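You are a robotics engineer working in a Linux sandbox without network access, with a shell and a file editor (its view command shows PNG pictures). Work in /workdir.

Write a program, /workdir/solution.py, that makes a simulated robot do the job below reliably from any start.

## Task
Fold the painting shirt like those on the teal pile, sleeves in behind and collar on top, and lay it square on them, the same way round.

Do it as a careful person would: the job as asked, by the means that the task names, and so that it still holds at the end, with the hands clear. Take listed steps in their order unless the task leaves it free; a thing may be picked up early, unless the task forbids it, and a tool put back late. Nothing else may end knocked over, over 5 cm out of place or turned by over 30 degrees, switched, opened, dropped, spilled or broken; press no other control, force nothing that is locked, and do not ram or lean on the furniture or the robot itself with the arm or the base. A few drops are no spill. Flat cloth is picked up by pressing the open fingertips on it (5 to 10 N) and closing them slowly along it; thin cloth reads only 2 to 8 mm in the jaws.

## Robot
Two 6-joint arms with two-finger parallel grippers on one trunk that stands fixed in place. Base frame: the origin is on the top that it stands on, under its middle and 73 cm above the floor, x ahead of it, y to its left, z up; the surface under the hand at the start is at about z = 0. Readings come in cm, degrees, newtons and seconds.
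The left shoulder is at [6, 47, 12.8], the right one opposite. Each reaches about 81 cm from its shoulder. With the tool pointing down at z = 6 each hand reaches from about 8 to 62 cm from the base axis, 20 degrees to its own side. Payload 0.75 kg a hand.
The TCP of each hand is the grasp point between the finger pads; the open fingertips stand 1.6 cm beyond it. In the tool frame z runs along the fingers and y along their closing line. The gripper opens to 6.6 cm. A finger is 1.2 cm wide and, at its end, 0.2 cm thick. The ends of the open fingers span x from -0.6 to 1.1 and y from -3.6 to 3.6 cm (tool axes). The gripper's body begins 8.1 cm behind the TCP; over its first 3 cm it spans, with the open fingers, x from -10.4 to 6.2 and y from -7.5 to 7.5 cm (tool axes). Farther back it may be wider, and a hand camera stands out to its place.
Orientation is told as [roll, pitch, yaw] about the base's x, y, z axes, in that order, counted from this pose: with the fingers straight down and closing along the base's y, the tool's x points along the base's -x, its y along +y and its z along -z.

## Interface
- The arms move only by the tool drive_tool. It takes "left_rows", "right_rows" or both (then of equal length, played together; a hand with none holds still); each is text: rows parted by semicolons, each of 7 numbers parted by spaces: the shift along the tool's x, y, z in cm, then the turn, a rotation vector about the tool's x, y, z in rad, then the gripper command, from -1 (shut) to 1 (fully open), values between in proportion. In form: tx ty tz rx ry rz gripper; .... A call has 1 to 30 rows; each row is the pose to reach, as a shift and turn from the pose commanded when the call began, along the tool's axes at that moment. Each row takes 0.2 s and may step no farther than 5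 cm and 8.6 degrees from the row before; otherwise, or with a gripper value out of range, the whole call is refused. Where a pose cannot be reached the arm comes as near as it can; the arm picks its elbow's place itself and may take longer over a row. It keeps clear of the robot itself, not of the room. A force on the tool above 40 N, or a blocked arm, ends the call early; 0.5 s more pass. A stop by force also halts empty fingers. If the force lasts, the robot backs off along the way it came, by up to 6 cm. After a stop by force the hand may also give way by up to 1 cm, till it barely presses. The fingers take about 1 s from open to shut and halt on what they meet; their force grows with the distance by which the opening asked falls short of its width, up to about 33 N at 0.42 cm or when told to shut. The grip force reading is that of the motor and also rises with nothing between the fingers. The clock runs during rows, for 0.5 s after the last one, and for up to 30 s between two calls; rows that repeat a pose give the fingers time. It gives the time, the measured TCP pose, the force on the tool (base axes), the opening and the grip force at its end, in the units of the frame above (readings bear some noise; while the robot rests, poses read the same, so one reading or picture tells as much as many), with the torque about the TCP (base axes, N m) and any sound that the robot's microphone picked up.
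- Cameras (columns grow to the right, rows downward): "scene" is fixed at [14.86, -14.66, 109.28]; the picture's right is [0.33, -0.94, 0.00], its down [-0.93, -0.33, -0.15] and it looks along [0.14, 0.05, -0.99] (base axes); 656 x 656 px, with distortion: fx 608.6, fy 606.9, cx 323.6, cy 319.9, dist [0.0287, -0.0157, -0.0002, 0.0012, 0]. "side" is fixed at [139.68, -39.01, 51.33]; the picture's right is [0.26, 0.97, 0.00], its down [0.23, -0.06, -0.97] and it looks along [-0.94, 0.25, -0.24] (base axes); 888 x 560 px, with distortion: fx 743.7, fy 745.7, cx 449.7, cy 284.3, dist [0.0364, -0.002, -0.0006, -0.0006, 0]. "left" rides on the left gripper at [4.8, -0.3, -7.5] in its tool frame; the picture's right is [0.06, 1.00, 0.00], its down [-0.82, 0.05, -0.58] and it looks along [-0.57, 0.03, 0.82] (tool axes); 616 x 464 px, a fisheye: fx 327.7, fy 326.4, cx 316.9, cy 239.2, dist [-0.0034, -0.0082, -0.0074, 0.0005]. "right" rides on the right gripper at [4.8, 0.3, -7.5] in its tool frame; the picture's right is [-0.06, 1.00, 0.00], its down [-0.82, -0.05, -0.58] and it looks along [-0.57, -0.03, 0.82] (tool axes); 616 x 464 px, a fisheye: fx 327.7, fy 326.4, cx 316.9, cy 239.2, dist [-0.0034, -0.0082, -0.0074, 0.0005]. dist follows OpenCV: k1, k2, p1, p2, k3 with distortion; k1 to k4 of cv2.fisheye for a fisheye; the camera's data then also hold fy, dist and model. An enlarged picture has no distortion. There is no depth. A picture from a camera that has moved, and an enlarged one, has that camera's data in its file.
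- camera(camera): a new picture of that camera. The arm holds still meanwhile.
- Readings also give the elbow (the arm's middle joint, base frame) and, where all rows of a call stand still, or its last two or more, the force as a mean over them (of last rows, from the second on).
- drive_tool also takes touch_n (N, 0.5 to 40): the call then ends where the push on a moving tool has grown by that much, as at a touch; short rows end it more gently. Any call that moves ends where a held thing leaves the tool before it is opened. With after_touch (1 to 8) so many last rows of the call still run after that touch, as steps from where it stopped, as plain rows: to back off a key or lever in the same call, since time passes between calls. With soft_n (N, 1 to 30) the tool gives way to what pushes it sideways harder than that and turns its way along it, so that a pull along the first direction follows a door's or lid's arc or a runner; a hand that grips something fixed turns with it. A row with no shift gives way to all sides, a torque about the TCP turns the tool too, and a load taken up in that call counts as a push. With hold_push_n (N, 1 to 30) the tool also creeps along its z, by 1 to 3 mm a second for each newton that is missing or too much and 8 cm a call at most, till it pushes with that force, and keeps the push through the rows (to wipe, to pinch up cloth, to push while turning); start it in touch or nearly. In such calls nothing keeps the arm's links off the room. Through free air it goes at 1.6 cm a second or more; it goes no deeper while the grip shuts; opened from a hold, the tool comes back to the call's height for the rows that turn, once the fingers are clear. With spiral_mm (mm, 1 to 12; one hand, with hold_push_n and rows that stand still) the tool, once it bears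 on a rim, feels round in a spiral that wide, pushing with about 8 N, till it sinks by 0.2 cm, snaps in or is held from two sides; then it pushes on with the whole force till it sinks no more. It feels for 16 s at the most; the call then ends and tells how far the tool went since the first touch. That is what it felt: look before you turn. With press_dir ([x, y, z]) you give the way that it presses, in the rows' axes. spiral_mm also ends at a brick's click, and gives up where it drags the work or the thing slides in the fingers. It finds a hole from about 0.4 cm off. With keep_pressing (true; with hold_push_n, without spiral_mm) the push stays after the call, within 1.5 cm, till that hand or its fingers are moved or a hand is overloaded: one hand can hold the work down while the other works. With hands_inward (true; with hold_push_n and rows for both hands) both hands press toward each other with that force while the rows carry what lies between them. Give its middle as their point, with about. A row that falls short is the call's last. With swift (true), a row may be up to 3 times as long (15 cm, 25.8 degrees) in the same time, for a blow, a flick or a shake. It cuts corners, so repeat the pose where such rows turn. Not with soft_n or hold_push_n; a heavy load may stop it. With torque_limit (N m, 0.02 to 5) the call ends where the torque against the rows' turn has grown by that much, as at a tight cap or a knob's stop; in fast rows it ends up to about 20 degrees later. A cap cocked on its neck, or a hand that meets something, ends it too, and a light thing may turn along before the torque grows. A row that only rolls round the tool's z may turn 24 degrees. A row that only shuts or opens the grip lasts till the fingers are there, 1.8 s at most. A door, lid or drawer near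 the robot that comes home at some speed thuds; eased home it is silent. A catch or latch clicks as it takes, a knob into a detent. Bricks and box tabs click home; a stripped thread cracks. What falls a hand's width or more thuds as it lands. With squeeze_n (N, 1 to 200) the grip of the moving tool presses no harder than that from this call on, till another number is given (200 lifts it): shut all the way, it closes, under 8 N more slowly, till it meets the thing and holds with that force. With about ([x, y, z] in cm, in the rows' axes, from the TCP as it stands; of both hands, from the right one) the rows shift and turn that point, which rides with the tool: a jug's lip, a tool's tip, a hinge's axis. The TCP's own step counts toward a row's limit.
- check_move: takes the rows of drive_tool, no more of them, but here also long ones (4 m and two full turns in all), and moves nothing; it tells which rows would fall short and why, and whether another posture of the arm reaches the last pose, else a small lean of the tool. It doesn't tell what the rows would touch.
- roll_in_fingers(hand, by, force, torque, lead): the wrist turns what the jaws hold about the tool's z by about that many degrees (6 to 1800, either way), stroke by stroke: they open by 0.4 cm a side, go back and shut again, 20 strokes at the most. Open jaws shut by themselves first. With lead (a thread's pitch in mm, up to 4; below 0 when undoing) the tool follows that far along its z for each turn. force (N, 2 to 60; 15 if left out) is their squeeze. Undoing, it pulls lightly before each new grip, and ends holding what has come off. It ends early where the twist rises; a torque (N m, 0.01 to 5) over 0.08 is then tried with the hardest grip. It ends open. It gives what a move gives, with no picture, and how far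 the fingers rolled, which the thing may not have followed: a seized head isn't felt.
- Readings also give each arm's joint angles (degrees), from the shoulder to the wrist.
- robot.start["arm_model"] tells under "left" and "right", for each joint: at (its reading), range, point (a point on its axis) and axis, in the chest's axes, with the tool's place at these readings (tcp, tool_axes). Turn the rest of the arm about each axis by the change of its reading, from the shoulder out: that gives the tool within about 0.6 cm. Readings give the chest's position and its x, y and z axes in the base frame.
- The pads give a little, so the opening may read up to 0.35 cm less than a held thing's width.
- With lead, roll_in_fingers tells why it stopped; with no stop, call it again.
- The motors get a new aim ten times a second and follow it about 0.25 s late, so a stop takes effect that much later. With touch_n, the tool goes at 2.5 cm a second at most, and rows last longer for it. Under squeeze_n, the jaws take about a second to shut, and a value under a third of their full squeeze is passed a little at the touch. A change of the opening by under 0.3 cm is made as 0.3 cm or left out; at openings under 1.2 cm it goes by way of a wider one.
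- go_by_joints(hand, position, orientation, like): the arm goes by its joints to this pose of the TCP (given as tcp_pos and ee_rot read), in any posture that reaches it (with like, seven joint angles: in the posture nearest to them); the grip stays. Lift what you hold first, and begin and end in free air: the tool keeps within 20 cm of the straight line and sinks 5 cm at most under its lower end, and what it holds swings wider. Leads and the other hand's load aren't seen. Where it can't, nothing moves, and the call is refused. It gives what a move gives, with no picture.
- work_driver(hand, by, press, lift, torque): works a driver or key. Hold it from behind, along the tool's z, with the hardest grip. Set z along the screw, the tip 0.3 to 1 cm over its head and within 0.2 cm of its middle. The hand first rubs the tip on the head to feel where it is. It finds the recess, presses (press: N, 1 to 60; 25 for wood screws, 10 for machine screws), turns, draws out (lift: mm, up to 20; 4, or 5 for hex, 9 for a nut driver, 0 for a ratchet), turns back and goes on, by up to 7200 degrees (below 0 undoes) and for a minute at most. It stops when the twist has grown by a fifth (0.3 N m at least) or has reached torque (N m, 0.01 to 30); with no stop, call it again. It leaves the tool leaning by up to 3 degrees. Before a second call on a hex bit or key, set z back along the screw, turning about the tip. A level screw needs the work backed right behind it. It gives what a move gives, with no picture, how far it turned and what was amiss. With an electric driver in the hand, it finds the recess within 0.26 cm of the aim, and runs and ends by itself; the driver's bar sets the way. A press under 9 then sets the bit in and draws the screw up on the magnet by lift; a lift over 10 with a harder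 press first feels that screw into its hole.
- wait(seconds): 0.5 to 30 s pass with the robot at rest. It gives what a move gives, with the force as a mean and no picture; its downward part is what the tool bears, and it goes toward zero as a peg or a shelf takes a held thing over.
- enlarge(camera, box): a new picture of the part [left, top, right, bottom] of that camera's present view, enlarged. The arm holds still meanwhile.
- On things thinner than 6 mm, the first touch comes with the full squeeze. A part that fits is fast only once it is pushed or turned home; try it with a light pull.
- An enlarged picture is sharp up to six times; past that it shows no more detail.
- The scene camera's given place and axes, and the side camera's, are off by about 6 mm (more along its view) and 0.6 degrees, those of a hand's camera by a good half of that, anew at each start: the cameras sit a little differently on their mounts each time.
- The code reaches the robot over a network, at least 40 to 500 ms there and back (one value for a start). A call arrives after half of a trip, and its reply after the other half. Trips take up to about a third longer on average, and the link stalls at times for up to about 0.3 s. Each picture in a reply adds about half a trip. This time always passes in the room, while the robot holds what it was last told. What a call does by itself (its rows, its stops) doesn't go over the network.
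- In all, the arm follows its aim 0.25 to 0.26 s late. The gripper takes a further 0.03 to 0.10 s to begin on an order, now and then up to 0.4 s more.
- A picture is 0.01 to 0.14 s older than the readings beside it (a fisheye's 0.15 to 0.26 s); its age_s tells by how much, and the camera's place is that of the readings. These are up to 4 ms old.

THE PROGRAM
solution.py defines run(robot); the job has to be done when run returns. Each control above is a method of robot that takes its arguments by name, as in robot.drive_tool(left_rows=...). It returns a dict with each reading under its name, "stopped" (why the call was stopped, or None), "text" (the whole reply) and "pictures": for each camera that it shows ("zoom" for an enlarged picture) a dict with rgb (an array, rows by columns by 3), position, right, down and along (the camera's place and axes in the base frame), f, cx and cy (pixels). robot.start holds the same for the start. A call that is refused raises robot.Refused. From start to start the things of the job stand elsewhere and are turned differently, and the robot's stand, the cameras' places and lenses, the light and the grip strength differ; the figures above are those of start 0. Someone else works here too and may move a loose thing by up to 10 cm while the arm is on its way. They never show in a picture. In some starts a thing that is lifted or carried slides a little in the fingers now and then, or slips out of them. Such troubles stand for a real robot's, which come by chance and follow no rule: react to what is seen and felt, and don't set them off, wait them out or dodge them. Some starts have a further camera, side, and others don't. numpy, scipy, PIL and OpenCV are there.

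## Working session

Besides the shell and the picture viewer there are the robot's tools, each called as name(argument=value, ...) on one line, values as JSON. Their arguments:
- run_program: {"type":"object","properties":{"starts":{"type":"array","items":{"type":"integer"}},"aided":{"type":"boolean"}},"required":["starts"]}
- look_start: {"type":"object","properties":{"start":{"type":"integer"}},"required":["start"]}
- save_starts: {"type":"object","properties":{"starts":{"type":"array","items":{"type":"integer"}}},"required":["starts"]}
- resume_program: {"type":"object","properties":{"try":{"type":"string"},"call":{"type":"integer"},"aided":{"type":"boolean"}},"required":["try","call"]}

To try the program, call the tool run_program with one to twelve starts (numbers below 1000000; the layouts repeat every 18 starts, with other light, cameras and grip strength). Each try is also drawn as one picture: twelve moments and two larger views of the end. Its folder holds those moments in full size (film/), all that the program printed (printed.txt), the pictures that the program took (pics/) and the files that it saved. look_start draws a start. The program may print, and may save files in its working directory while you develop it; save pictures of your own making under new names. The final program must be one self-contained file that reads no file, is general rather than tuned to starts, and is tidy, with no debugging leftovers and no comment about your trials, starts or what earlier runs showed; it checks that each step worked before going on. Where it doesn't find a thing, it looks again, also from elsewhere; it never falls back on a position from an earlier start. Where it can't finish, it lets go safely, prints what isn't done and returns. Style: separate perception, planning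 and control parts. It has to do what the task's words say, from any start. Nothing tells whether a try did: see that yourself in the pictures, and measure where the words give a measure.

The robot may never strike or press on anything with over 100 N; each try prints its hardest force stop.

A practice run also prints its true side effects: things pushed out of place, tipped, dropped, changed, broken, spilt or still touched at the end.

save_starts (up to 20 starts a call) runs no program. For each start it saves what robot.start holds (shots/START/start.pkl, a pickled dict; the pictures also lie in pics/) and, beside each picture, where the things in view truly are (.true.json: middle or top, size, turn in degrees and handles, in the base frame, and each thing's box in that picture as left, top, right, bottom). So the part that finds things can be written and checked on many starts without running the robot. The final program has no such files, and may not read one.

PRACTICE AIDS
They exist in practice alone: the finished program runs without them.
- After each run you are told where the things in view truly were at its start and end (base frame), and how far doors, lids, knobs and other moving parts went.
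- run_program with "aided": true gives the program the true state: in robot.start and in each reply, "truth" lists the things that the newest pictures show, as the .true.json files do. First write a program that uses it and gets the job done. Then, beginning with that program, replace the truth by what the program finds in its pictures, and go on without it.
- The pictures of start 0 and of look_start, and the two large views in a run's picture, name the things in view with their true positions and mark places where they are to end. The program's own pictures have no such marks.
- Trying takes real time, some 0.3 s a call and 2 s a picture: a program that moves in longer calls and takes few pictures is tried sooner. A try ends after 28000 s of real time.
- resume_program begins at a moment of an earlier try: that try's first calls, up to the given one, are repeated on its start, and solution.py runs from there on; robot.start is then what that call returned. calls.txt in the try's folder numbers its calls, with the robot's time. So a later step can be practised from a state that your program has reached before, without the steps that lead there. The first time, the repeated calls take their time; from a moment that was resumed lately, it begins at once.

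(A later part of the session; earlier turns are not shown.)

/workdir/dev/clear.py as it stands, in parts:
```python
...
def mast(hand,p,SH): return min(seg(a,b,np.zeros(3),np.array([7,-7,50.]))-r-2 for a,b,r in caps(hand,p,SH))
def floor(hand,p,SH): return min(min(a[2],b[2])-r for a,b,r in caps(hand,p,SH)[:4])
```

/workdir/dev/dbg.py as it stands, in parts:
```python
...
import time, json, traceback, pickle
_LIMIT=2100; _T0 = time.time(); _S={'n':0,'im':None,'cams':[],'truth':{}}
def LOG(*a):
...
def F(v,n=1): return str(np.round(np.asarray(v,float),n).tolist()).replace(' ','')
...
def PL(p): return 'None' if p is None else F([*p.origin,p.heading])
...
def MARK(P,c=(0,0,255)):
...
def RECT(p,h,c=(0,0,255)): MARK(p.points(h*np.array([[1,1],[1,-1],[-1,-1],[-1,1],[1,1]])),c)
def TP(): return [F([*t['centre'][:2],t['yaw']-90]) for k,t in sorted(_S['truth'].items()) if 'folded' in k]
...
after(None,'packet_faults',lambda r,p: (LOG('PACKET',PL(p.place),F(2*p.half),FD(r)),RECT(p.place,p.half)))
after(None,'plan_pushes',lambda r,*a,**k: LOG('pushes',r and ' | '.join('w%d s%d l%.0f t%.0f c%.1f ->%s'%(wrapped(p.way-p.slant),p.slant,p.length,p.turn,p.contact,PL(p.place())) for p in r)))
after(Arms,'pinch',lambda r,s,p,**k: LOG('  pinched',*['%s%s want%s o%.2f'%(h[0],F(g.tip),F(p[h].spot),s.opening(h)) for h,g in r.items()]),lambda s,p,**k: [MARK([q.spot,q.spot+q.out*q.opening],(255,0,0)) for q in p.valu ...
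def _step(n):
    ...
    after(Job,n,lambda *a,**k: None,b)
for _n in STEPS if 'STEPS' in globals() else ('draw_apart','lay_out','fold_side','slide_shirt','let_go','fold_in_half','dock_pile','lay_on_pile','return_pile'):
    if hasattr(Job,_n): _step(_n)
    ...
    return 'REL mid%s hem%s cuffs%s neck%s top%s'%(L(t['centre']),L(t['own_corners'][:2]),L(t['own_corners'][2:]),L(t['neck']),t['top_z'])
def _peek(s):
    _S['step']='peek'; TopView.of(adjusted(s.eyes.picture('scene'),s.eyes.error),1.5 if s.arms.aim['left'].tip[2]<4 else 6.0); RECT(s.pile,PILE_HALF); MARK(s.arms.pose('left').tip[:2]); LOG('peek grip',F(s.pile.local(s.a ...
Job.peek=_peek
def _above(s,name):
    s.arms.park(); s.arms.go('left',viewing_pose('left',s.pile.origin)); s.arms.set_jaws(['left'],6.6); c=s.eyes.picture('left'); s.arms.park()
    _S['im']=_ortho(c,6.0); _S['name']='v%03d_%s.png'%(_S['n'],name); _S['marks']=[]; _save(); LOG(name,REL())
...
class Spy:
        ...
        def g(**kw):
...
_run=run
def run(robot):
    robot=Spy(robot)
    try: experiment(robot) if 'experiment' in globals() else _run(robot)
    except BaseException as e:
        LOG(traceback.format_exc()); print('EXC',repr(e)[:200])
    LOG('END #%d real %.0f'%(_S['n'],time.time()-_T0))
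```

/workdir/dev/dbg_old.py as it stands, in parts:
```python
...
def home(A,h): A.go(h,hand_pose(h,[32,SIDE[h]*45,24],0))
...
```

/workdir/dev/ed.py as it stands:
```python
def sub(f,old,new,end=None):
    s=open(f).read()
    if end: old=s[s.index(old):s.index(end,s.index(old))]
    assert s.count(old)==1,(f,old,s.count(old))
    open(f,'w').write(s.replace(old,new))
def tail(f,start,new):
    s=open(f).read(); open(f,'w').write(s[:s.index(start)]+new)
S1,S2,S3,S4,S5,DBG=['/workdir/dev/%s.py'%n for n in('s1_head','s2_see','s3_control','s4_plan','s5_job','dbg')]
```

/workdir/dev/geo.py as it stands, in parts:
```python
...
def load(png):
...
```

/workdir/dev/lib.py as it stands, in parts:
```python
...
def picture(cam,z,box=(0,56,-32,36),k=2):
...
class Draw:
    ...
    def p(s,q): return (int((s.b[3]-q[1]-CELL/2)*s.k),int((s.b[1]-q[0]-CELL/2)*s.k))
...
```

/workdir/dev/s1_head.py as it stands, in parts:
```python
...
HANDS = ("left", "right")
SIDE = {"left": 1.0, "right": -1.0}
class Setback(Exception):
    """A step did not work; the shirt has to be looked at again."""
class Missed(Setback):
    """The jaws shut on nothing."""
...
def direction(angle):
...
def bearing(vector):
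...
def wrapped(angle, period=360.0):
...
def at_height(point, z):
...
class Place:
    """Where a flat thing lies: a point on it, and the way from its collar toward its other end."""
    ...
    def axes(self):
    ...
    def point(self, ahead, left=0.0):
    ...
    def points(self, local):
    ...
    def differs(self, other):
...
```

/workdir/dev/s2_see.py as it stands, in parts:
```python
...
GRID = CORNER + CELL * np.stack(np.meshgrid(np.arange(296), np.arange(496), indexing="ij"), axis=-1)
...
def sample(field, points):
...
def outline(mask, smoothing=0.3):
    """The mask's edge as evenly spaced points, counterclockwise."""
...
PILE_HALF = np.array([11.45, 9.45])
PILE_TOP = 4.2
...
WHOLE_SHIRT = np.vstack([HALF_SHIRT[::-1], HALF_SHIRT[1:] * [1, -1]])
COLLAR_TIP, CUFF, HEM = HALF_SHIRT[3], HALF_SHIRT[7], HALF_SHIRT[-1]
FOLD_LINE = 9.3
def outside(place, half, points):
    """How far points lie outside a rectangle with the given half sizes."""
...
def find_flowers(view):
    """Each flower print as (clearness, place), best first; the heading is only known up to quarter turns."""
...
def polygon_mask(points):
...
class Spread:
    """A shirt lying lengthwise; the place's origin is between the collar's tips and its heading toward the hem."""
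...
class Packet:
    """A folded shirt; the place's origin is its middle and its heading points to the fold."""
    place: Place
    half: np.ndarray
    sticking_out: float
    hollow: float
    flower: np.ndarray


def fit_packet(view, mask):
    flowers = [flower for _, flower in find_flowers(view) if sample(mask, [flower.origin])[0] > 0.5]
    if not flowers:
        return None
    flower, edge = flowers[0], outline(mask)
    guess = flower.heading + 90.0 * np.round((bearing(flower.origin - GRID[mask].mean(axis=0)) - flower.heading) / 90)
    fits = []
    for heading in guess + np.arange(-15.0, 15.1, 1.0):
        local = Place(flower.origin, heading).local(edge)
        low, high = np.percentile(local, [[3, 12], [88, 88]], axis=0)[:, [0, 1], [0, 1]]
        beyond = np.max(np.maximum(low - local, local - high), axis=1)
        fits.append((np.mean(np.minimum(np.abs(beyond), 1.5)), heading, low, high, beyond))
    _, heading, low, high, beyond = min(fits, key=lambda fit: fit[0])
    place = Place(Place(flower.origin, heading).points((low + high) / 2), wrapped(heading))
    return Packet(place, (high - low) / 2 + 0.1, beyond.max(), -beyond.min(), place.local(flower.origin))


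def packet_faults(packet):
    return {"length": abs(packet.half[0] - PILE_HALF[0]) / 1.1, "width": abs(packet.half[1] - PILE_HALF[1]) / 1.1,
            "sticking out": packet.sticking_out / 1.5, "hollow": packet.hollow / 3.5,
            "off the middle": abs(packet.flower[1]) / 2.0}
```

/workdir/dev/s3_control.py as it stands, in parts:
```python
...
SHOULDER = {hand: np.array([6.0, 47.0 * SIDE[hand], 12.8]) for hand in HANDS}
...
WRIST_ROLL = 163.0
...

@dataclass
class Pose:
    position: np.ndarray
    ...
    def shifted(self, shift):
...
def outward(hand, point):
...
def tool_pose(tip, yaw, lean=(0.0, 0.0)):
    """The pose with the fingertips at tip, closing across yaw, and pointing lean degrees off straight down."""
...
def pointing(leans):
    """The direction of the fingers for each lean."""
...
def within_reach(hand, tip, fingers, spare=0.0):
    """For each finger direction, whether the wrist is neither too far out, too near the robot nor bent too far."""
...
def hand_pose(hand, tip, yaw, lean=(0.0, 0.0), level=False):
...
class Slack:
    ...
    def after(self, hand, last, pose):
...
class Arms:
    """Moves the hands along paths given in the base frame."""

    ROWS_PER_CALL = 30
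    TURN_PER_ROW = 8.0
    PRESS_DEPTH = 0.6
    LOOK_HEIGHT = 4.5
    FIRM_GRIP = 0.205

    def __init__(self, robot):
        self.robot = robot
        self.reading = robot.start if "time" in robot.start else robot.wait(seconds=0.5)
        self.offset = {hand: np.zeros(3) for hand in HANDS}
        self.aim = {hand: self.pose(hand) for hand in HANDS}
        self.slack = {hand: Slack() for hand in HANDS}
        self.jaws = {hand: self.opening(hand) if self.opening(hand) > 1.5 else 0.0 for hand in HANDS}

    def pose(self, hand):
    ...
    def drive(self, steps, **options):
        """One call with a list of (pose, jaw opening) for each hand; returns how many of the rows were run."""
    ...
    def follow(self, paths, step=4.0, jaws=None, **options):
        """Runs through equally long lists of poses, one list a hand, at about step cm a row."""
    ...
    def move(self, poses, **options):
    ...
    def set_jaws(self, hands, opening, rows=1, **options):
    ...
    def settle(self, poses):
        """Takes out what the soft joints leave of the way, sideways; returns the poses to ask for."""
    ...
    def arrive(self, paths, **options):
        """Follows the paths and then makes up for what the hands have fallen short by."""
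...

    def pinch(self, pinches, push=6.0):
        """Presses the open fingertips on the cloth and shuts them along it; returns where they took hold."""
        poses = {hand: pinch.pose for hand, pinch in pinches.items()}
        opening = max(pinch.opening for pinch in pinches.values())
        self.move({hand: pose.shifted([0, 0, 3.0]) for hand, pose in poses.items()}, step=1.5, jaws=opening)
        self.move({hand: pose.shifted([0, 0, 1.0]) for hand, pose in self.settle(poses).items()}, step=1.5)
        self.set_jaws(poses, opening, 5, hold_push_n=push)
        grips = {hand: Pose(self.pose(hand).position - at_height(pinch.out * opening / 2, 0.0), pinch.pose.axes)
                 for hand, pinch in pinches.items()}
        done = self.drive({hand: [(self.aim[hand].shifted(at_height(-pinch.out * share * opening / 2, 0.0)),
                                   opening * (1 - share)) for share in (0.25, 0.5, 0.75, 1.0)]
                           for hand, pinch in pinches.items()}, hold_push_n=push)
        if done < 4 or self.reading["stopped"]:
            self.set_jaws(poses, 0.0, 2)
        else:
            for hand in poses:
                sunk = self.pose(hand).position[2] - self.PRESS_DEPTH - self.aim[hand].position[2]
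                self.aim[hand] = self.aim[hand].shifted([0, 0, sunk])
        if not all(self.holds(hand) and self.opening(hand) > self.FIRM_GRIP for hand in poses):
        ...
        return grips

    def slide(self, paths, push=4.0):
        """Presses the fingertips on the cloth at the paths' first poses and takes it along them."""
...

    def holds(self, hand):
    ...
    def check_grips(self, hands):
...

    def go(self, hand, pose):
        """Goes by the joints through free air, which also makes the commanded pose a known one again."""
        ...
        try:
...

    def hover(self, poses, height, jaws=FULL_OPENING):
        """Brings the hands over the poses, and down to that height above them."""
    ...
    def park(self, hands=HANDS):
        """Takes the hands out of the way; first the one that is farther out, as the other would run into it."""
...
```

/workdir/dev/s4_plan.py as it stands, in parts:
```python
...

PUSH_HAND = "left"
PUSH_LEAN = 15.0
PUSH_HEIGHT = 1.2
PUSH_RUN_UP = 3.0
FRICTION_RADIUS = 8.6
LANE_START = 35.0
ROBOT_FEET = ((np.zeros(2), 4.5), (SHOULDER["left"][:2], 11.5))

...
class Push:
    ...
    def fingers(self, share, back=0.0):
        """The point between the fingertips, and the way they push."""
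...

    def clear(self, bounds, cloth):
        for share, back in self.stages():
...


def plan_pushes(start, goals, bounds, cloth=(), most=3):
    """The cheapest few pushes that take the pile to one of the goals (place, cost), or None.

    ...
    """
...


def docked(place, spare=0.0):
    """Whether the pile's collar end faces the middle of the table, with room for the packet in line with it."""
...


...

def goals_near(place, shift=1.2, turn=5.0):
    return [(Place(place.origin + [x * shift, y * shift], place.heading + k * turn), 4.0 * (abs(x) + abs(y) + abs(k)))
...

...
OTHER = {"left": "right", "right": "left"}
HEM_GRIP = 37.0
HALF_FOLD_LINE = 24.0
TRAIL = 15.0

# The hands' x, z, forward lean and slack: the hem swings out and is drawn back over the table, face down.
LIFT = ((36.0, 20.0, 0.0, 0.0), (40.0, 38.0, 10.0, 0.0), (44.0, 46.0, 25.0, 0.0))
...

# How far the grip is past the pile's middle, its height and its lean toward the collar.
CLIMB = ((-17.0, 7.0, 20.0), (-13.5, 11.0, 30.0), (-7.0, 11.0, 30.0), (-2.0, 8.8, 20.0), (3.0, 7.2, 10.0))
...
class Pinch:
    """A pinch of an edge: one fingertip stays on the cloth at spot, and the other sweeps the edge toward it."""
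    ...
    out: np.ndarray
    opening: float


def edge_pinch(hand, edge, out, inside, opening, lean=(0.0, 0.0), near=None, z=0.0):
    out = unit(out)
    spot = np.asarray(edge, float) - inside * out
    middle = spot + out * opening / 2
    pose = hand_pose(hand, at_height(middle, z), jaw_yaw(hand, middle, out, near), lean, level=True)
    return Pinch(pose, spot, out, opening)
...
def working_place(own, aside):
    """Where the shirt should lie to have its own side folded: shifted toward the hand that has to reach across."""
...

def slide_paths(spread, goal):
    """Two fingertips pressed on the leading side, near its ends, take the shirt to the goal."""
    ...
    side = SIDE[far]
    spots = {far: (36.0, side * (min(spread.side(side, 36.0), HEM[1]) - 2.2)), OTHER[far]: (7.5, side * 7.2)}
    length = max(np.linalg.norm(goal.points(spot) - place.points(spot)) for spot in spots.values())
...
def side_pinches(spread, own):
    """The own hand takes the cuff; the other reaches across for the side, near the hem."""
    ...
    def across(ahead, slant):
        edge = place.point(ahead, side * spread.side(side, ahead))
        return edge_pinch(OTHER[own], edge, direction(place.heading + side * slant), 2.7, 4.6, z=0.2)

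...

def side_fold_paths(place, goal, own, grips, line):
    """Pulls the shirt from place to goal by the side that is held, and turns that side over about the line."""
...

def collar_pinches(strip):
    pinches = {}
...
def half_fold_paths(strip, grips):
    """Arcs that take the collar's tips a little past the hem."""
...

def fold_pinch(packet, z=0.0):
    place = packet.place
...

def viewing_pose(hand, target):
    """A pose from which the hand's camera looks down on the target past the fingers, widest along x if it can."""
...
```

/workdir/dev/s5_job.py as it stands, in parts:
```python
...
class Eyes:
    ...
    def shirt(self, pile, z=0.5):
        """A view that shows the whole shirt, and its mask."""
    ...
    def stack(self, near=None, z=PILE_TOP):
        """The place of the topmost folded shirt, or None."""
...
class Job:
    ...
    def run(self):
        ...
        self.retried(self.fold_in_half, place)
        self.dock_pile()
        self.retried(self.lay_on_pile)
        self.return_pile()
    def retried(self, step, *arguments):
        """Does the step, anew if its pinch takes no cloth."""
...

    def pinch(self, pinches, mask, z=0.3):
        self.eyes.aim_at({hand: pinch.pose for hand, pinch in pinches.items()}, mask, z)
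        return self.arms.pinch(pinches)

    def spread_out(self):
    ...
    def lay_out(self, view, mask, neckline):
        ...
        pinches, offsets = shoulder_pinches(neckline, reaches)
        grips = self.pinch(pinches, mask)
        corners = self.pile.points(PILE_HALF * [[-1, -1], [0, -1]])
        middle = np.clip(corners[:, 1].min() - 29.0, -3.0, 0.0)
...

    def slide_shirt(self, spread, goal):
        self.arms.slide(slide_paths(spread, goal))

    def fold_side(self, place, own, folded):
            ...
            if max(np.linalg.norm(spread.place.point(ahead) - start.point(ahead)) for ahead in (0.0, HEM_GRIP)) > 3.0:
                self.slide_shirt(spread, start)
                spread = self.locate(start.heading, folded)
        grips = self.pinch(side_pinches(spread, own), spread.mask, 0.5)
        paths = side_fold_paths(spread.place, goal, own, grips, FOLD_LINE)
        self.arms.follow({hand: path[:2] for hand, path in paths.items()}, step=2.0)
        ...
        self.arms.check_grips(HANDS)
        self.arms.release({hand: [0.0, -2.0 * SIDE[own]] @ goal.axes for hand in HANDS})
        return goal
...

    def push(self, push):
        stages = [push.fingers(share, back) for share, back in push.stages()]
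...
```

View /workdir/dev/m1.png

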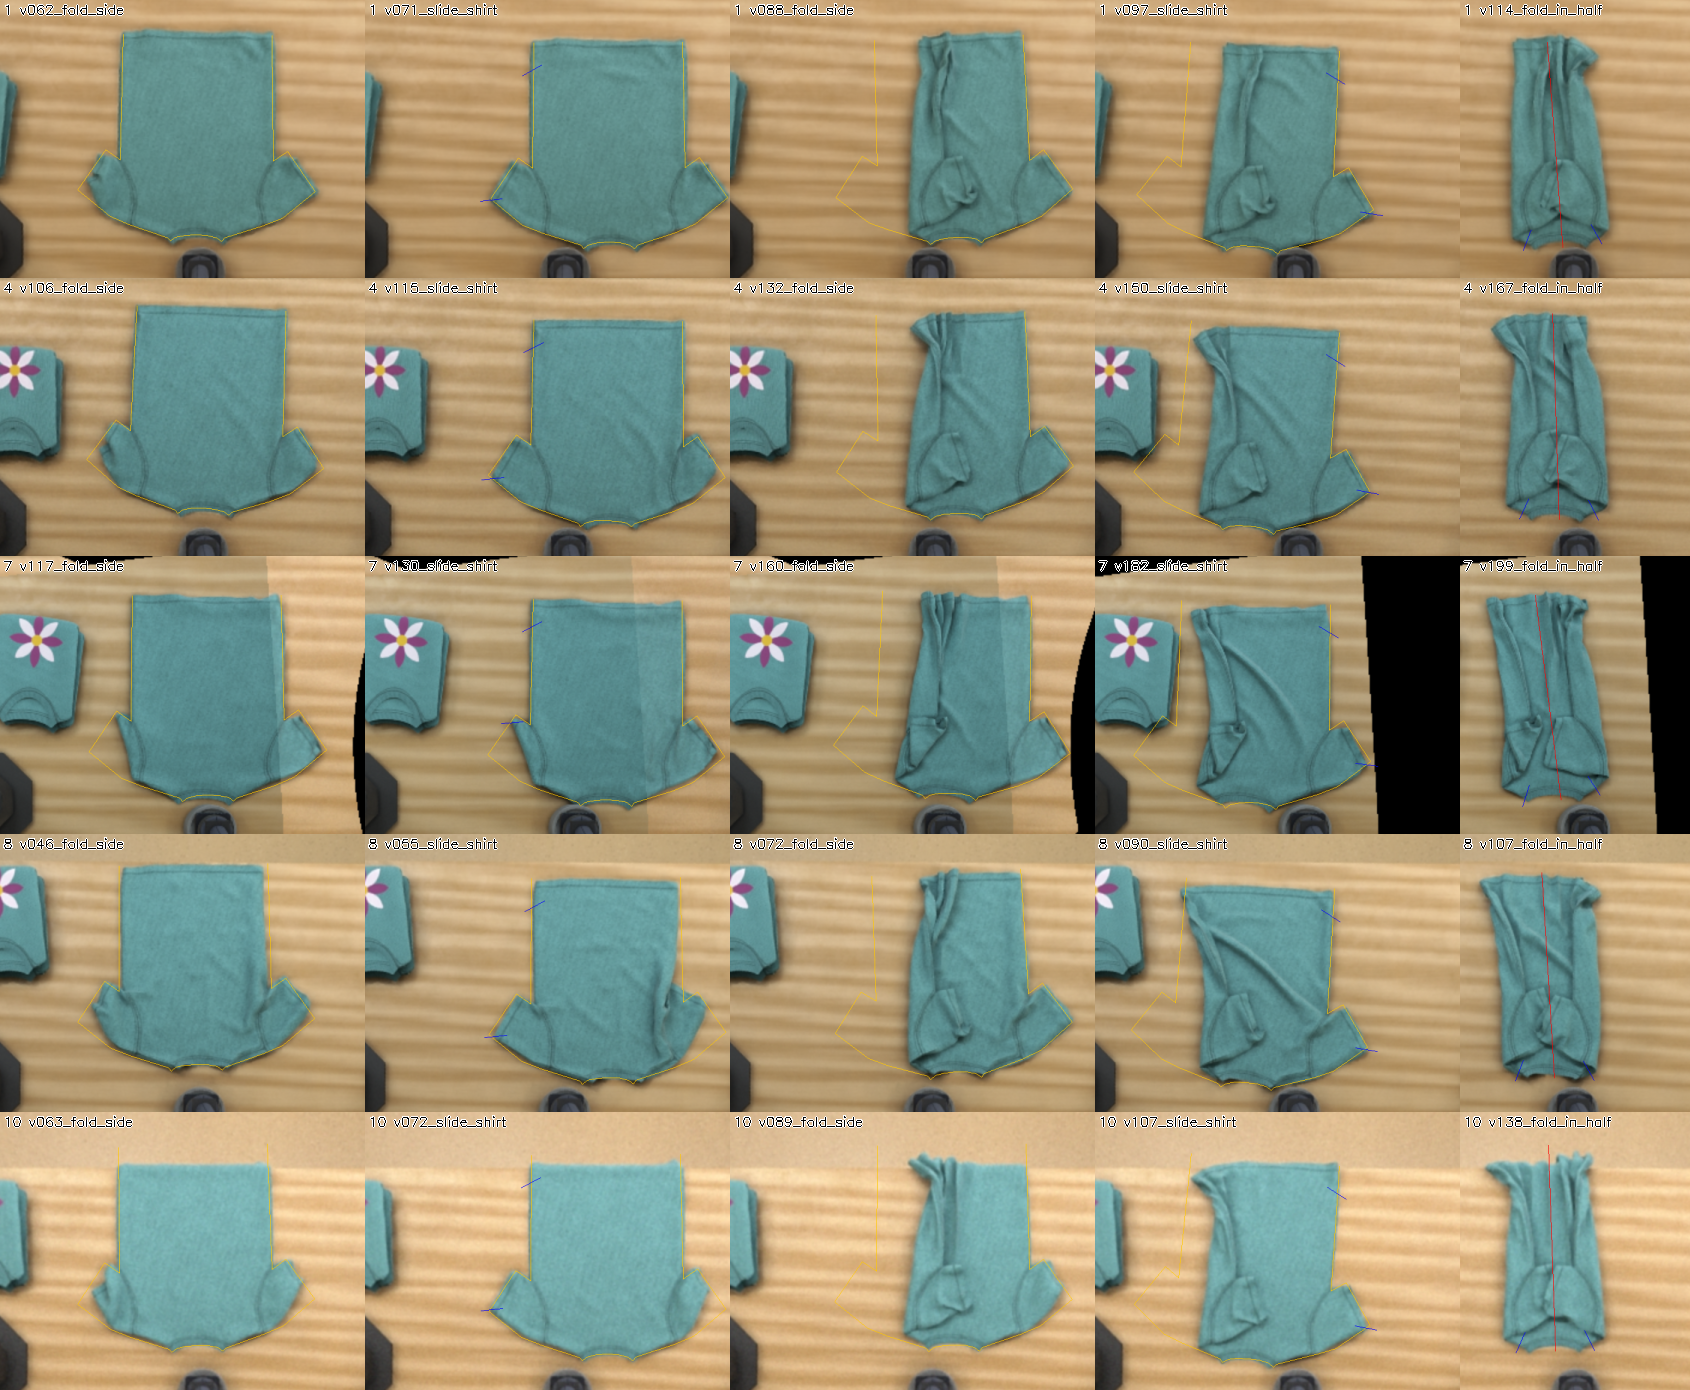

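```bash
cd /workdir; python3 - <<'E'
import cv2,numpy as np
ims=[cv2.resize(cv2.imread(f'shots/{s}/pics/000_side.png'),None,fx=.36,fy=.36,interpolation=cv2.INTER_AREA) for s in range(0,18)]
ims+= [0*ims[0]]*2
cv2.imwrite('dev/m1.png',np.vstack([np.hstack(ims[i:i+5]) for i in range(0,20,5)]))
E
```

```text
(no output)
```

View /workdir/dev/m1.png

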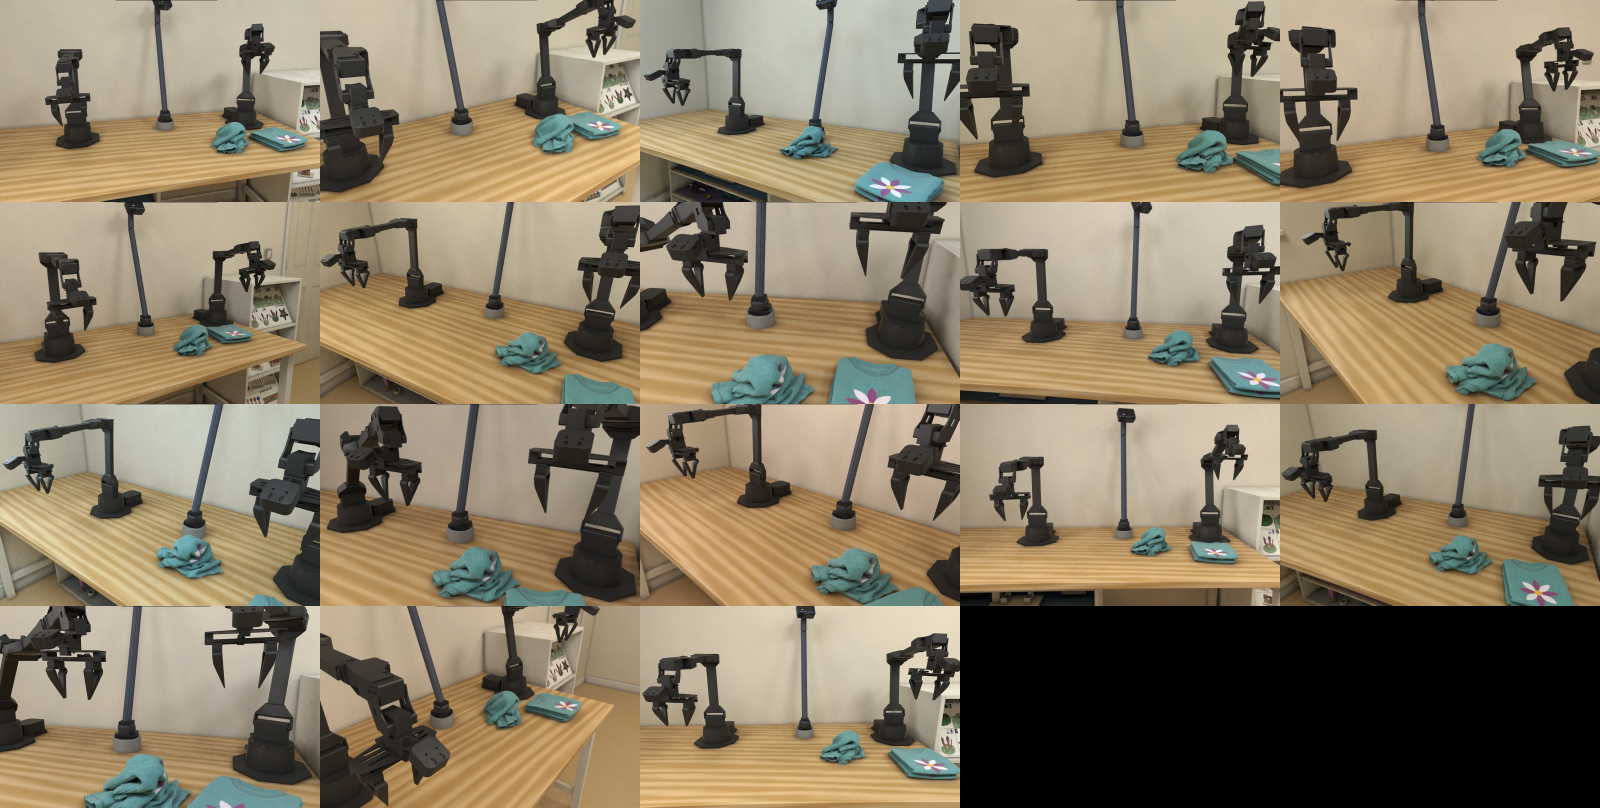

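```bash
cd /workdir
cp -r dev /tmp/dev_047; cat > /tmp/e.py <<'E'
import sys; sys.path.insert(0,'/workdir/dev')
from ed import *
sub(S3,"    PRESS_DEPTH = 0.6\n","")
sub(S3,"    FIRM_GRIP = 0.205\n","    RETRY_TILTS = (0.0, 7.0, -6.0)\n")
sub(S3,"    def pinch(self, pinches, push=6.0):",'''    def press(self, hand, steps, push):
        """Runs the steps while the hand presses straight down."""
        down = self.aim[hand].axes.T @ [0.0, 0.0, -1.0]
        return self.drive({hand: steps}, hold_push_n=push, press_dir=down.tolist())

    def take_hold(self, hand, pinch, push=8.0):
        """Presses the open fingertips on the cloth and shuts them along it; returns where they took hold."""
        sweep = at_height(-pinch.out * pinch.opening / 2, 0.0)
        self.press(hand, [(self.aim[hand], pinch.opening)] * 5, push)
        grip = Pose(self.pose(hand).position + sweep, pinch.pose.axes)
        done = self.press(hand, [(self.aim[hand].shifted(share * sweep), pinch.opening * (1 - share))
                                 for share in (0.25, 0.5, 0.75, 1.0)], push)
        if done < 4 or self.reading["stopped"]:
            self.set_jaws([hand], 0.0, 2)
        else:
            self.aim[hand] = self.aim[hand].shifted([0, 0, self.pose(hand).position[2] - self.aim[hand].position[2]])
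        return grip

    def pinch(self, pinches, least):
        """Takes hold with each hand, anew with the jaws tilted while they hold less than that much cloth."""
        grips = {}
        for tilt in self.RETRY_TILTS:
            rest = {hand: pinch.tilted(tilt) for hand, pinch in pinches.items() if hand not in grips}
            poses = {hand: pinch.pose for hand, pinch in rest.items()}
            self.move({hand: pose.shifted([0, 0, 3.0]) for hand, pose in poses.items()}, step=1.5,
                      jaws=max(pinch.opening for pinch in rest.values()))
            self.move({hand: pose.shifted([0, 0, 1.0]) for hand, pose in self.settle(poses).items()}, step=1.5)
            for hand, pinch in rest.items():
                grip = self.take_hold(hand, pinch)
                if self.holds(hand) and self.opening(hand) > least:
                    grips[hand] = grip
                else:
                    self.drive({hand: [(self.aim[hand].shifted(at_height(pinch.out * opening / 2, 0.3)), opening)
                                       for opening in (1.5, 3.0)]})
            if len(grips) == len(pinches):
                return grips
        raise Missed("the jaws took too little cloth")

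''',end="    def slide(self")

sub(S4,'PUSH_HAND = "left"\nPUSH_LEAN = 15.0\n','PUSH_LEANS = np.array([28.0, 20.0, 36.0, 44.0, 12.0])\n')
sub(S4,'LANE_START = 35.0\n','DOCK = Place(np.array([38.5, -4.0]), 25.0)\nDOCK_GAP = 4.0\n')
sub(S4,'(SHOULDER["left"][:2], 11.5))','*((SHOULDER[hand][:2], 11.5) for hand in HANDS))')
sub(S4,"    def clear(self, bounds, cloth):",'''    def pusher(self):
        """The hand and the lean with which the whole push is within reach, or None."""
        stages = [self.fingers(share, back) for share, back in self.stages()[::2]]
        for lean in PUSH_LEANS:
            for hand in HANDS:
                if all(within_reach(hand, at_height(tip, PUSH_HEIGHT), pointing(lean * direction(way)[None]))[0]
                       and (lean < 25.0 or motor_leads(hand, tip, way)) for tip, way in stages):
                    return hand, lean
        return None

    def path(self):
        hand, lean = self.pusher()
        stages = [self.fingers(share, back) for share, back in self.stages()]
        tip, middle = stages[4]
        yaw = middle if all(motor_leads(hand, *stage) for stage in stages[::2]) else middle + 180.0
        natural = bearing(outward(hand, tip))
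        yaw = natural + wrapped(yaw - natural)
        return hand, [hand_pose(hand, at_height(tip, PUSH_HEIGHT), yaw + way - middle, lean * direction(way))
                      for tip, way in stages]

    def clear(self, bounds, cloth):
        for share, back in self.stages():
            place, (tip, _) = self.place(share), self.fingers(share, back)
            if np.any(place.origin > np.maximum(bounds, self.start.origin + 0.01)):
                return False
            if any(outside(place, PILE_HALF, foot) < min(radius + 1.0, outside(self.start, PILE_HALF, foot) - 0.3)
                   for foot, radius in ROBOT_FEET):
                return False
            if len(cloth) and (np.linalg.norm(cloth - tip, axis=1).min() < 5.0
                               or (share > 0.3 and outside(place, PILE_HALF, cloth).min() < 1.0)):
                return False
        return self.pusher() is not None


def motor_leads(hand, tip, way):
    """Whether the wrist rolls far enough to turn the gripper's motor that way, where a lean lifts it."""
    return abs(wrapped(way - bearing(outward(hand, tip)))) < WRIST_ROLL - 5.0


''',end="def plan_pushes(")
sub(S4,"def docked(place, spare=0.0):",'''def docked(pile, packet, spare=0.0):
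    """Whether the pile lies close ahead of the packet, so that this one can be drawn straight onto it."""
    ahead, aside = pile.local(packet.point(-AXLE))
    gap = -ahead - AXLE - 2 * PILE_HALF[0]
    return (1.0 + spare < gap < 10.0 - spare and abs(aside) < 3.5 - spare and pile.origin[1] < 3.0 - spare
            and abs(wrapped(pile.heading - packet.heading)) < 16.0 - 3.0 * spare)


def dock_goals(packet):
    places = [Place(packet.point(-AXLE) + (AXLE + 2 * PILE_HALF[0] + gap) * direction(packet.heading + swing),
                    packet.heading + swing + skew)
              for gap in (3.0, 4.5, 6.5) for swing in (-8.0, -4.0, 0.0, 4.0, 8.0) for skew in (-3.0, 0.0, 3.0)]
    return [(place, 0.6 * abs(place.heading - packet.heading) + 1.5 * abs(packet.local(place.origin)[0] - 27.0))
            for place in places if docked(place, packet, 1.2)]


''',end="def goals_near(")
sub(S4,"TRAIL = 15.0\n","")
sub(S4,"DOCK_GAP = 4.0\n","DOCK_GAP = 4.0\nAXLE = 6.0\n")
sub(S4,"# How far the grip is past",'''# How far the grips are past the pile's middle, and their height.
CLIMB = ((-14.0, 6.5), (-9.0, 7.8), (0.0, 7.8), (5.0, 6.8))


''',end="@dataclass\nclass Pinch")
sub(S4,"    opening: float\n\n",'''    opening: float

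    def tilted(self, angle):
        """The same pinch with the sweeping fingertip lower."""
        return Pinch(tool_pose(self.pose.tip, self.pose.yaw, self.pose.lean - angle * self.out),
                     self.spot, self.out, self.opening)

''')
sub(S4,"def fold_pinch(packet, z=0.0):",'''def tow_pinch(packet):
    place = packet.place
    return edge_pinch("right", place.point(packet.half[0]), direction(place.heading), 2.6, 5.0,
                      near=place.heading % 360.0 - 250.0).tilted(5.0)


def tow_path(packet, grip):
    """Takes the packet by its fold, like a cart by its shaft, round to the place behind the dock."""
    place, heading = packet.place, packet.place.heading % 360.0
    goal = DOCK.point(-2 * PILE_HALF[0] - DOCK_GAP - AXLE)
    start = place.point(-AXLE)
    corner = place.point(-AXLE + np.clip(start[0] - 37.0, 0.0, 10.0))
    course = bearing(goal - corner) % 360.0
    shaft = place.local(grip.tip[:2]) + [AXLE, 0.0]
    stops = [(start, heading)]
    for axle, first, last in ((corner, heading, course), (goal, course, DOCK.heading + 360.0)):
        stops += [(axle, way) for way in np.linspace(first, last, 2 + int(abs(last - first) / 10))]
    return [hand_pose("right", at_height(Place(axle, way).points(shaft), 1.8), grip.yaw + way - heading)
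            for axle, way in stops]


def corner_pinches(packet, z=0.0):
    place = packet.place
    return {hand: edge_pinch(hand, place.point(packet.half[0], SIDE[hand] * (packet.half[1] - 2.6)),
                             direction(place.heading), 2.6, 5.0, [0.0, -20.0 * SIDE[hand]] @ place.axes,
                             near=place.heading - 90.0, z=z).tilted(7.0)
            for hand in HANDS}


def climb_paths(packet, grips, pile):
    """Up over the pile's collar end and along it, till the packet's middle is over the pile's."""
    paths = {}
    for hand, grip in grips.items():
        ahead, aside = packet.place.local(grip.tip[:2])
        yaw = grip.yaw + wrapped(pile.heading - packet.place.heading)
        paths[hand] = [hand_pose(hand, at_height(grip.tip, 2.5), grip.yaw, grip.lean)] + [
            hand_pose(hand, at_height(pile.point(past, aside), z), yaw, [0.0, -20.0 * SIDE[hand]] @ pile.axes)
            for past, z in CLIMB + ((ahead, PILE_TOP + 1.3),)]
    return paths


''',end="def viewing_pose(")
# side folds
sub(S4,'''        return edge_pinch(OTHER[own], edge, direction(place.heading + side * slant), 2.7, 4.6, z=0.2)''',
 '''        return edge_pinch(OTHER[own], edge, direction(place.heading + side * slant), HEM_INSIDE, 4.6, z=0.2)''')
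sub(S4,"HEM_GRIP = 37.0\n","HEM_GRIP = 37.0\nHEM_INSIDE = 2.4\nHEM_LINE = 9.3\nHEM_STROKE = 2.0\n")
sub(S4,"def side_fold_paths(place, goal, own, grips, line):",'''def side_fold_paths(place, goal, own, grips):
    """Pulls the shirt from place to goal by the side that is held, and turns that side over."""
    side, paths = SIDE[own], {}
    for hand, grip in grips.items():
        ahead, out = place.local(grip.tip[:2])
        line, rest, trail = (FOLD_LINE, 1.6, 22.0) if hand == own else (HEM_LINE, 2.0, 0.0)
        radius = side * out - line
        height = radius + 1.0 if hand != own else 0.9 * radius
        stages = [(place, radius - 0.2, 2.0, 0.0), (goal, radius - 0.2, 2.0, 0.0)]
        stages += [(goal, radius * np.cos(angle), height * np.sin(angle) + rest * angle / np.pi, angle / np.pi)
                   for angle in np.radians([35, 60, 90, 120, 145, 165, 180])]
        paths[hand] = [hand_pose(hand, at_height(where.point(ahead, side * (line + beyond)), z), grip.yaw,
                                 grip.lean + [0.0, -side * trail * share] @ goal.axes)
                       for where, beyond, z, share in stages]
    return paths


''',end="def collar_pinches(")
sub(S4,'''def slide_paths(spread, goal):''','''def slide_paths(spread, goal, folded):''')
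sub(S4,'''    spots = {far: (36.0, side * (min(spread.side(side, 36.0), HEM[1]) - 2.2)), OTHER[far]: (7.5, side * 7.2)}''',
'''    out = -0.5 if side in folded else min(spread.side(side, 36.0), HEM[1]) - 2.2
    spots = {far: (36.0, side * out), OTHER[far]: (7.5, side * 7.2)}''')

sub(S2,"def fit_packet(view, mask):",'''def fit_box(mask, guess):
    """The rectangle, turned by about guess, that the mask fills; its rear end may be ragged."""
    edge, fits = outline(mask), []
    for heading in guess + np.arange(-20.0, 20.1, 1.0):
        local = Place(np.zeros(2), heading).local(edge)
        low, high = np.percentile(local, [[3, 12], [88, 88]], axis=0)[:, [0, 1], [0, 1]]
        beyond = np.max(np.maximum(low - local, local - high), axis=1)
        fits.append((np.mean(np.minimum(np.abs(beyond), 1.5)), heading, low, high, beyond))
    _, heading, low, high, beyond = min(fits, key=lambda fit: fit[0])
    place = Place(Place(np.zeros(2), heading).points((low + high) / 2), wrapped(heading))
    return Packet(place, (high - low) / 2 + 0.1, beyond.max(), -beyond.min())


def fit_packet(view, mask):
    flowers = [flower for _, flower in find_flowers(view) if sample(mask, [flower.origin])[0] > 0.5]
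    if not flowers:
        return None
    flower = flowers[0]
    quarters = np.round((bearing(flower.origin - GRID[mask].mean(axis=0)) - flower.heading) / 90)
    packet = fit_box(mask, flower.heading + 90.0 * quarters)
    packet.flower = packet.place.local(flower.origin)
    return packet


''',end="def packet_faults(")
sub(S2,"    flower: np.ndarray\n","    flower: np.ndarray = None\n")

sub(S5,'''        self.dock_pile()
        self.retried(self.lay_on_pile)''','''        self.retried(self.turn_packet)
        self.dock_pile()
        self.retried(self.lay_on_pile)''')
sub(S5,'''    def pinch(self, pinches, mask, z=0.3):''','''    def pinch(self, pinches, mask, z=0.3, least=0.15):''')
sub(S5,"        return self.arms.pinch(pinches)\n","        return self.arms.pinch(pinches, least)\n")
sub(S5,"        grips = self.pinch(pinches, mask)\n","        grips = self.pinch(pinches, mask, least=0.205)\n")
sub(S5,'''    def slide_shirt(self, spread, goal):
        self.arms.slide(slide_paths(spread, goal))''','''    def slide_shirt(self, spread, goal, folded):
        self.arms.slide(slide_paths(spread, goal, folded))''')
sub(S5,"self.slide_shirt(spread, start)","self.slide_shirt(spread, start, folded)")
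sub(S5,"own, grips, FOLD_LINE)","own, grips)")
sub(S5,"{hand: [0.0, -2.0 * SIDE[own]] @ goal.axes for hand in HANDS})","{own: [0.0, -2.0 * SIDE[own]] @ goal.axes, OTHER[own]: [0.0, -HEM_STROKE * SIDE[own]] @ goal.axes})")
sub(S5,"    def push(self, push):",'''    def turn_packet(self):
        packet, mask = self.packet()
        grip = self.pinch({"right": tow_pinch(packet)}, mask, 1.5, 0.25)["right"]
        self.arms.arrive({"right": tow_path(packet, grip)}, step=2.5)
        self.arms.check_grips(["right"])
        self.arms.release_edge(["right"], direction(DOCK.heading))

    def push(self, push):
        hand, path = push.path()
        self.arms.hover({hand: path[0]}, 0.0)
        self.arms.follow({hand: path[1:]}, step=1.2)
        self.arms.move({hand: path[-1].shifted([0, 0, 11.0])})

    def slide_pile(self, goals, arrived, find, cloth=()):
        """Pushes the pile till it has arrived; find tells where it is, given where it should be."""
        bounds = np.maximum([41.5, 42.0], self.pile_home.origin + 1.5)
        for _ in range(7):
            if arrived(self.pile):
                return
            pushes = plan_pushes(self.pile, goals, bounds, cloth)
            if pushes is None:
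                raise Setback("there is no way to slide the pile")
            self.push(pushes[0])
            self.pile = find(pushes[0].place()) or pushes[0].place()
        raise Setback("the pile doesn't go where it is pushed")

    def dock_pile(self):
        packet, mask = self.packet()
        self.pile = self.pile_home = self.eyes.stack(self.pile)
        self.slide_pile(dock_goals(packet.place), lambda pile: docked(pile, packet.place), self.eyes.stack,
                        outline(mask)[::4])

    def lay_on_pile(self):
        packet, mask = self.packet()
        grips = self.pinch(corner_pinches(packet), mask, 1.5, 0.25)
        self.arms.arrive(climb_paths(packet, grips, self.pile), step=2.0)
        self.arms.check_grips(HANDS)
        self.arms.release_edge(HANDS, direction(self.pile.heading))

    def whole_stack(self, near):
        return fit_box(self.eyes.shirt(None, PILE_TOP)[1], near.heading).place

    def return_pile(self):
        self.pile = self.whole_stack(self.pile)
        self.slide_pile(goals_near(self.pile_home),
                        lambda place: np.all(np.less(place.differs(self.pile_home), (3.0, 15.0))), self.whole_stack)


''',end="def run(robot):")
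sub(S3,"    def go(self, hand, pose):",'''    def release_edge(self, hands, out):
        """Opens the jaws outward, so that the cloth stays where the inner fingertips have it, and lifts the hands."""
        self.drive({hand: [(self.aim[hand].shifted(at_height(out * opening / 2, 0.0)), opening)
                           for opening in (1.5, 3.0)] for hand in hands})
        self.follow({hand: [self.aim[hand].shifted(at_height(1.5 * out, up)) for up in (0.5, 9.0)] for hand in hands},
                    step=2.0)

    def go(self, hand, pose):''')
sub(DBG,"'fold_in_half','dock_pile'","'fold_in_half','turn_packet','dock_pile'")
sub(DBG,"def _peek(s):","",end="def _above(")
sub(DBG,"after(Arms,'pinch',lambda r,s,p,**k: LOG('  pinched',*['%s%s want%s o%.2f'%(h[0],F(g.tip),F(p[h].spot),s.opening(h)) for h,g in r.items()]),lambda s,p,**k: [MARK(",
 "after(Arms,'take_hold',lambda g,s,h,p,**k: LOG('  pinched','%s%s want%s lean%s o%.2f'%(h[0],F(g.tip),F(p.spot),F(p.pose.lean,0),s.opening(h))))\nafter(None,'fit_box',lambda r,m,g: (LOG('box',PL(r.place),F(2*r.half),'out %.1f'%r.sticking_out,TP()),RECT(r.place,r.half)))\nafter(Arms,'pinch',lambda *a,**k: None,lambda s,p,*a,**k: [MARK(")
sub(DBG,"'w%d s%d l%.0f t%.0f c%.1f ->%s'%(wrapped","'%s w%d s%d l%.0f t%.0f c%.1f ->%s'%(p.pusher()[0][0]+str(int(p.pusher()[1])),wrapped")
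sub(DBG,"s.arms.go('left',viewing_pose('left',s.pile.origin)); s.arms.set_jaws(['left'],6.6); c=s.eyes.picture('left'); s.arms.park()","h='left' if s.pile.origin[1]>8 else 'right'; s.arms.go(h,viewing_pose(h,s.pile.origin)); s.arms.set_jaws([h],6.6); c=s.eyes.picture(h); s.arms.park(); 'side' in s.eyes.robot.start['pictures'] and s.eyes.picture('side')")
sub(DBG,"_LIMIT=2100","_LIMIT=2700")
E
python3 /tmp/e.py; cat > dev/t5.py <<'E'
from lib import *; from clear import *
def show(paths):
    if len(paths)==2: print('  gap',[round(float(gap(l,r,SHOULDER)),1) for l,r in zip(paths['left'],paths['right'])])
    for h in paths: print('  ',h,'mast %.1f floor %.1f'%(min(mast(h,p,SHOULDER) for p in paths[h]),min(floor(h,p,SHOULDER) for p in paths[h])),'yaw %.0f %.0f'%(paths[h][0].yaw,paths[h][-1].yaw),np.round([paths[h][0].tip,paths[h][-1].tip]).tolist(),'lean',[round(np.linalg.norm(p.lean)) for p in paths[h]])
def sp(x,y,h):
    place=Place(np.array([x,y],float),h); return Spread(place,polygon_mask(place.points(WHOLE_SHIRT)))
def G(P): return {h:p.pose.shifted(at_height(-p.out*p.opening/2,0)) for h,p in P.items()}
for HEM_GRIP in (37,40):
  for own in HANDS:
    s=sp(6,-9*SIDE[own],0); grips=G(side_pinches(s,own))
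    print('fold',own); show({h:[grips[h]]+p for h,p in side_fold_paths(s.place,working_place(own,3),own,grips).items()})
for s,own,f in ((sp(7,0,0),'left',()),(sp(6,-3,0),'right',(1,))):
    print('slide',own); show(slide_paths(s,working_place(own,9),f))
for y in (3,):
    s=sp(6,y,0); P=collar_pinches(s); print('half'); show({h:[P[h].pose]+p for h,p in half_fold_paths(s,G(P)).items()})
pk=Packet(Place(np.array([41.,3]),178.),PILE_HALF,0,0); g=G({'right':tow_pinch(pk)})['right']; print('tow'); p=tow_path(pk,g); show({'right':[g]+p}); print([round(q.yaw) for q in p], np.round([q.tip[:2] for q in p[::3]]).tolist())
pk=Packet(Place(DOCK.point(-26.9),25.),PILE_HALF,0,0); g=G(corner_pinches(pk)); print('climb',pk.place); show({h:[g[h]]+p for h,p in climb_paths(pk,g,DOCK).items()})
import json
cloth=outline(polygon_mask(pk.place.points(PILE_HALF*[[1,1],[1,-1],[-1,-1],[-1,1]])))[::4]
def S(r): return r and ' | '.join('%s w%d s%d l%.0f t%.0f c%.1f'%(p.pusher()[0][0]+str(int(p.pusher()[1])),wrapped(p.way-p.slant),p.slant,p.length,p.turn,p.contact) for p in r)
for s in range(18):
    T=json.load(open(f'/workdir/shots/{s}/pics/000_scene.true.json')); T=T if isinstance(T,list) else T['things']
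    T+=json.load(open(f'/workdir/shots/{s}/pics/000_side.true.json')) if isinstance(T,list) else []
    t=[t for t in T if 'folded' in t['name']][0]; home=Place(np.array(t['centre'][:2]),wrapped(t['yaw']-90)); b=np.maximum([41.5,42],home.origin+1.5)
    t0=time.time(); r=plan_pushes(home,dock_goals(pk.place),b,cloth); t1=time.time(); r2=plan_pushes(DOCK,goals_near(home),b)
    print(s,np.round([*home.origin,home.heading]),S(r),'%.1f'%(t1-t0),' <<>> ',S(r2),'%.1f'%(time.time()-t1))
E
cd dev; python3 t5.py
```

```text
fold left
  gap [9.4, 9.4, 9.5, 10.1, 9.8, 7.8, 5.7, 5.4, 6.6, 7.1]
   left mast 6.0 floor 7.2 yaw 6 6 [[17.0, 13.0, 0.0], [17.0, -7.0, 2.0]] lean [0, 0, 0, 4, 7, 11, 15, 18, 22, 24]
   right mast 17.6 floor 4.6 yaw 28 28 [[44.0, 4.0, 0.0], [44.0, 2.0, 2.0]] lean [30, 30, 39, 37, 34, 31, 30, 30, 30, 30]
fold right
  gap [9.3, 9.3, 9.4, 10.1, 9.8, 7.8, 5.6, 5.3, 6.5, 7.0]
   right mast 5.3 floor 7.2 yaw -6 -6 [[17.0, -13.0, 0.0], [17.0, 7.0, 2.0]] lean [0, 0, 0, 4, 7, 11, 15, 18, 22, 24]
   left mast 21.3 floor 4.6 yaw -28 -28 [[44.0, -4.0, 0.0], [44.0, -2.0, 2.0]] lean [30, 30, 39, 37, 34, 31, 30, 30, 30, 30]
fold left
  gap [9.4, 9.4, 9.5, 10.1, 9.8, 7.8, 5.7, 5.4, 6.6, 7.1]
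   left mast 6.0 floor 7.2 yaw 6 6 [[17.0, 13.0, 0.0], [17.0, -7.0, 2.0]] lean [0, 0, 0, 4, 7, 11, 15, 18, 22, 24]
   right mast 17.6 floor 4.6 yaw 28 28 [[44.0, 4.0, 0.0], [44.0, 2.0, 2.0]] lean [30, 30, 39, 37, 34, 31, 30, 30, 30, 30]
fold right
  gap [9.3, 9.3, 9.4, 10.1, 9.8, 7.8, 5.6, 5.3, 6.5, 7.0]
   right mast 5.3 floor 7.2 yaw -6 -6 [[17.0, -13.0, 0.0], [17.0, 7.0, 2.0]] lean [0, 0, 0, 4, 7, 11, 15, 18, 22, 24]
   left mast 21.3 floor 4.6 yaw -28 -28 [[44.0, -4.0, 0.0], [44.0, -2.0, 2.0]] lean [30, 30, 39, 37, 34, 31, 30, 30, 30, 30]
slide left
  gap [13.5, 13.5, 13.5, 13.5, 13.5, 13.5, 13.5, 13.5]
   right mast 26.0 floor 8.1 yaw 34 34 [[43.0, -13.0, 0.0], [42.0, -22.0, 0.0]] lean [0, 0, 0, 0, 0, 0, 0, 0]
   left mast 6.6 floor 5.2 yaw -83 -83 [[14.0, -7.0, 0.0], [14.0, -16.0, 0.0]] lean [30, 30, 30, 30, 30, 30, 30, 30]
slide right
  gap [10.2, 10.2, 10.2, 10.2, 10.2, 10.2, 10.2, 10.2, 10.2, 10.2]
   left mast 25.8 floor 6.6 yaw -47 -47 [[42.0, -4.0, 0.0], [42.0, 8.0, 0.0]] lean [16, 16, 16, 16, 16, 16, 16, 16, 16, 16]
   right mast 5.8 floor 5.2 yaw 83 83 [[14.0, 4.0, 0.0], [14.0, 16.0, 0.0]] lean [30, 30, 30, 30, 30, 30, 30, 30, 30, 30]
half
  gap [10.1, 7.6, 7.0, 6.4, 6.1, 6.1, 6.4, 6.8, 7.1]
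   left mast 8.9 floor 3.6 yaw -115 -65 [[8.0, 10.0, 0.0], [50.0, 9.0, 2.0]] lean [35, 34, 34, 33, 33, 32, 32, 32, 32]
   right mast 2.5 floor 2.9 yaw 115 65 [[8.0, -4.0, 0.0], [50.0, -3.0, 2.0]] lean [39, 38, 37, 36, 35, 34, 33, 32, 32]
tow
   right mast 9.9 floor 3.9 yaw -92 115 [[32.0, 3.0, 0.0], [22.0, -12.0, 2.0]] lean [5, 3, 0, 0, 0, 0, 0, 40, 36, 35, 33, 31, 27, 22, 15, 4, 0, 0, 0, 0, 0, 0, 0, 0, 0]
[-92, -91, -82, -73, -63, -53, -48, -43, -34, -24, -14, -4, 6, 16, 26, 36, 46, 56, 65, 75, 85, 95, 105, 115] [[32.0, 3.0], [23.0, -1.0], [-3.0, -27.0], [3.0, -32.0], [10.0, -33.0], [17.0, -30.0], [22.0, -24.0], [23.0, -17.0]]
climb Place(origin=array([ 14.12032053, -15.36843124]), heading=25.0)
  gap [5.0, 5.0, 5.0, 5.0, 5.0, 5.0, 5.4]
   left mast 7.6 floor 5.7 yaw -65 -65 [[19.0, -5.0, 0.0], [44.0, 6.0, 6.0]] lean [21, 21, 20, 20, 20, 20, 20]
   right mast 23.6 floor 5.3 yaw -65 -65 [[25.0, -18.0, 0.0], [49.0, -6.0, 6.0]] lean [21, 21, 20, 20, 20, 20, 23]Traceback (most recent call last):
  File "/workdir/dev/t5.py", line 24, in <module>
    t=[t for t in T if 'folded' in t['name']][0]; home=Place(np.array(t['centre'][:2]),wrapped(t['yaw']-90)); b=np.maximum([41.5,42],home.origin+1.5)
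                                   ~^^^^^^^^
TypeError: string indices must be integers, not 'str'
```

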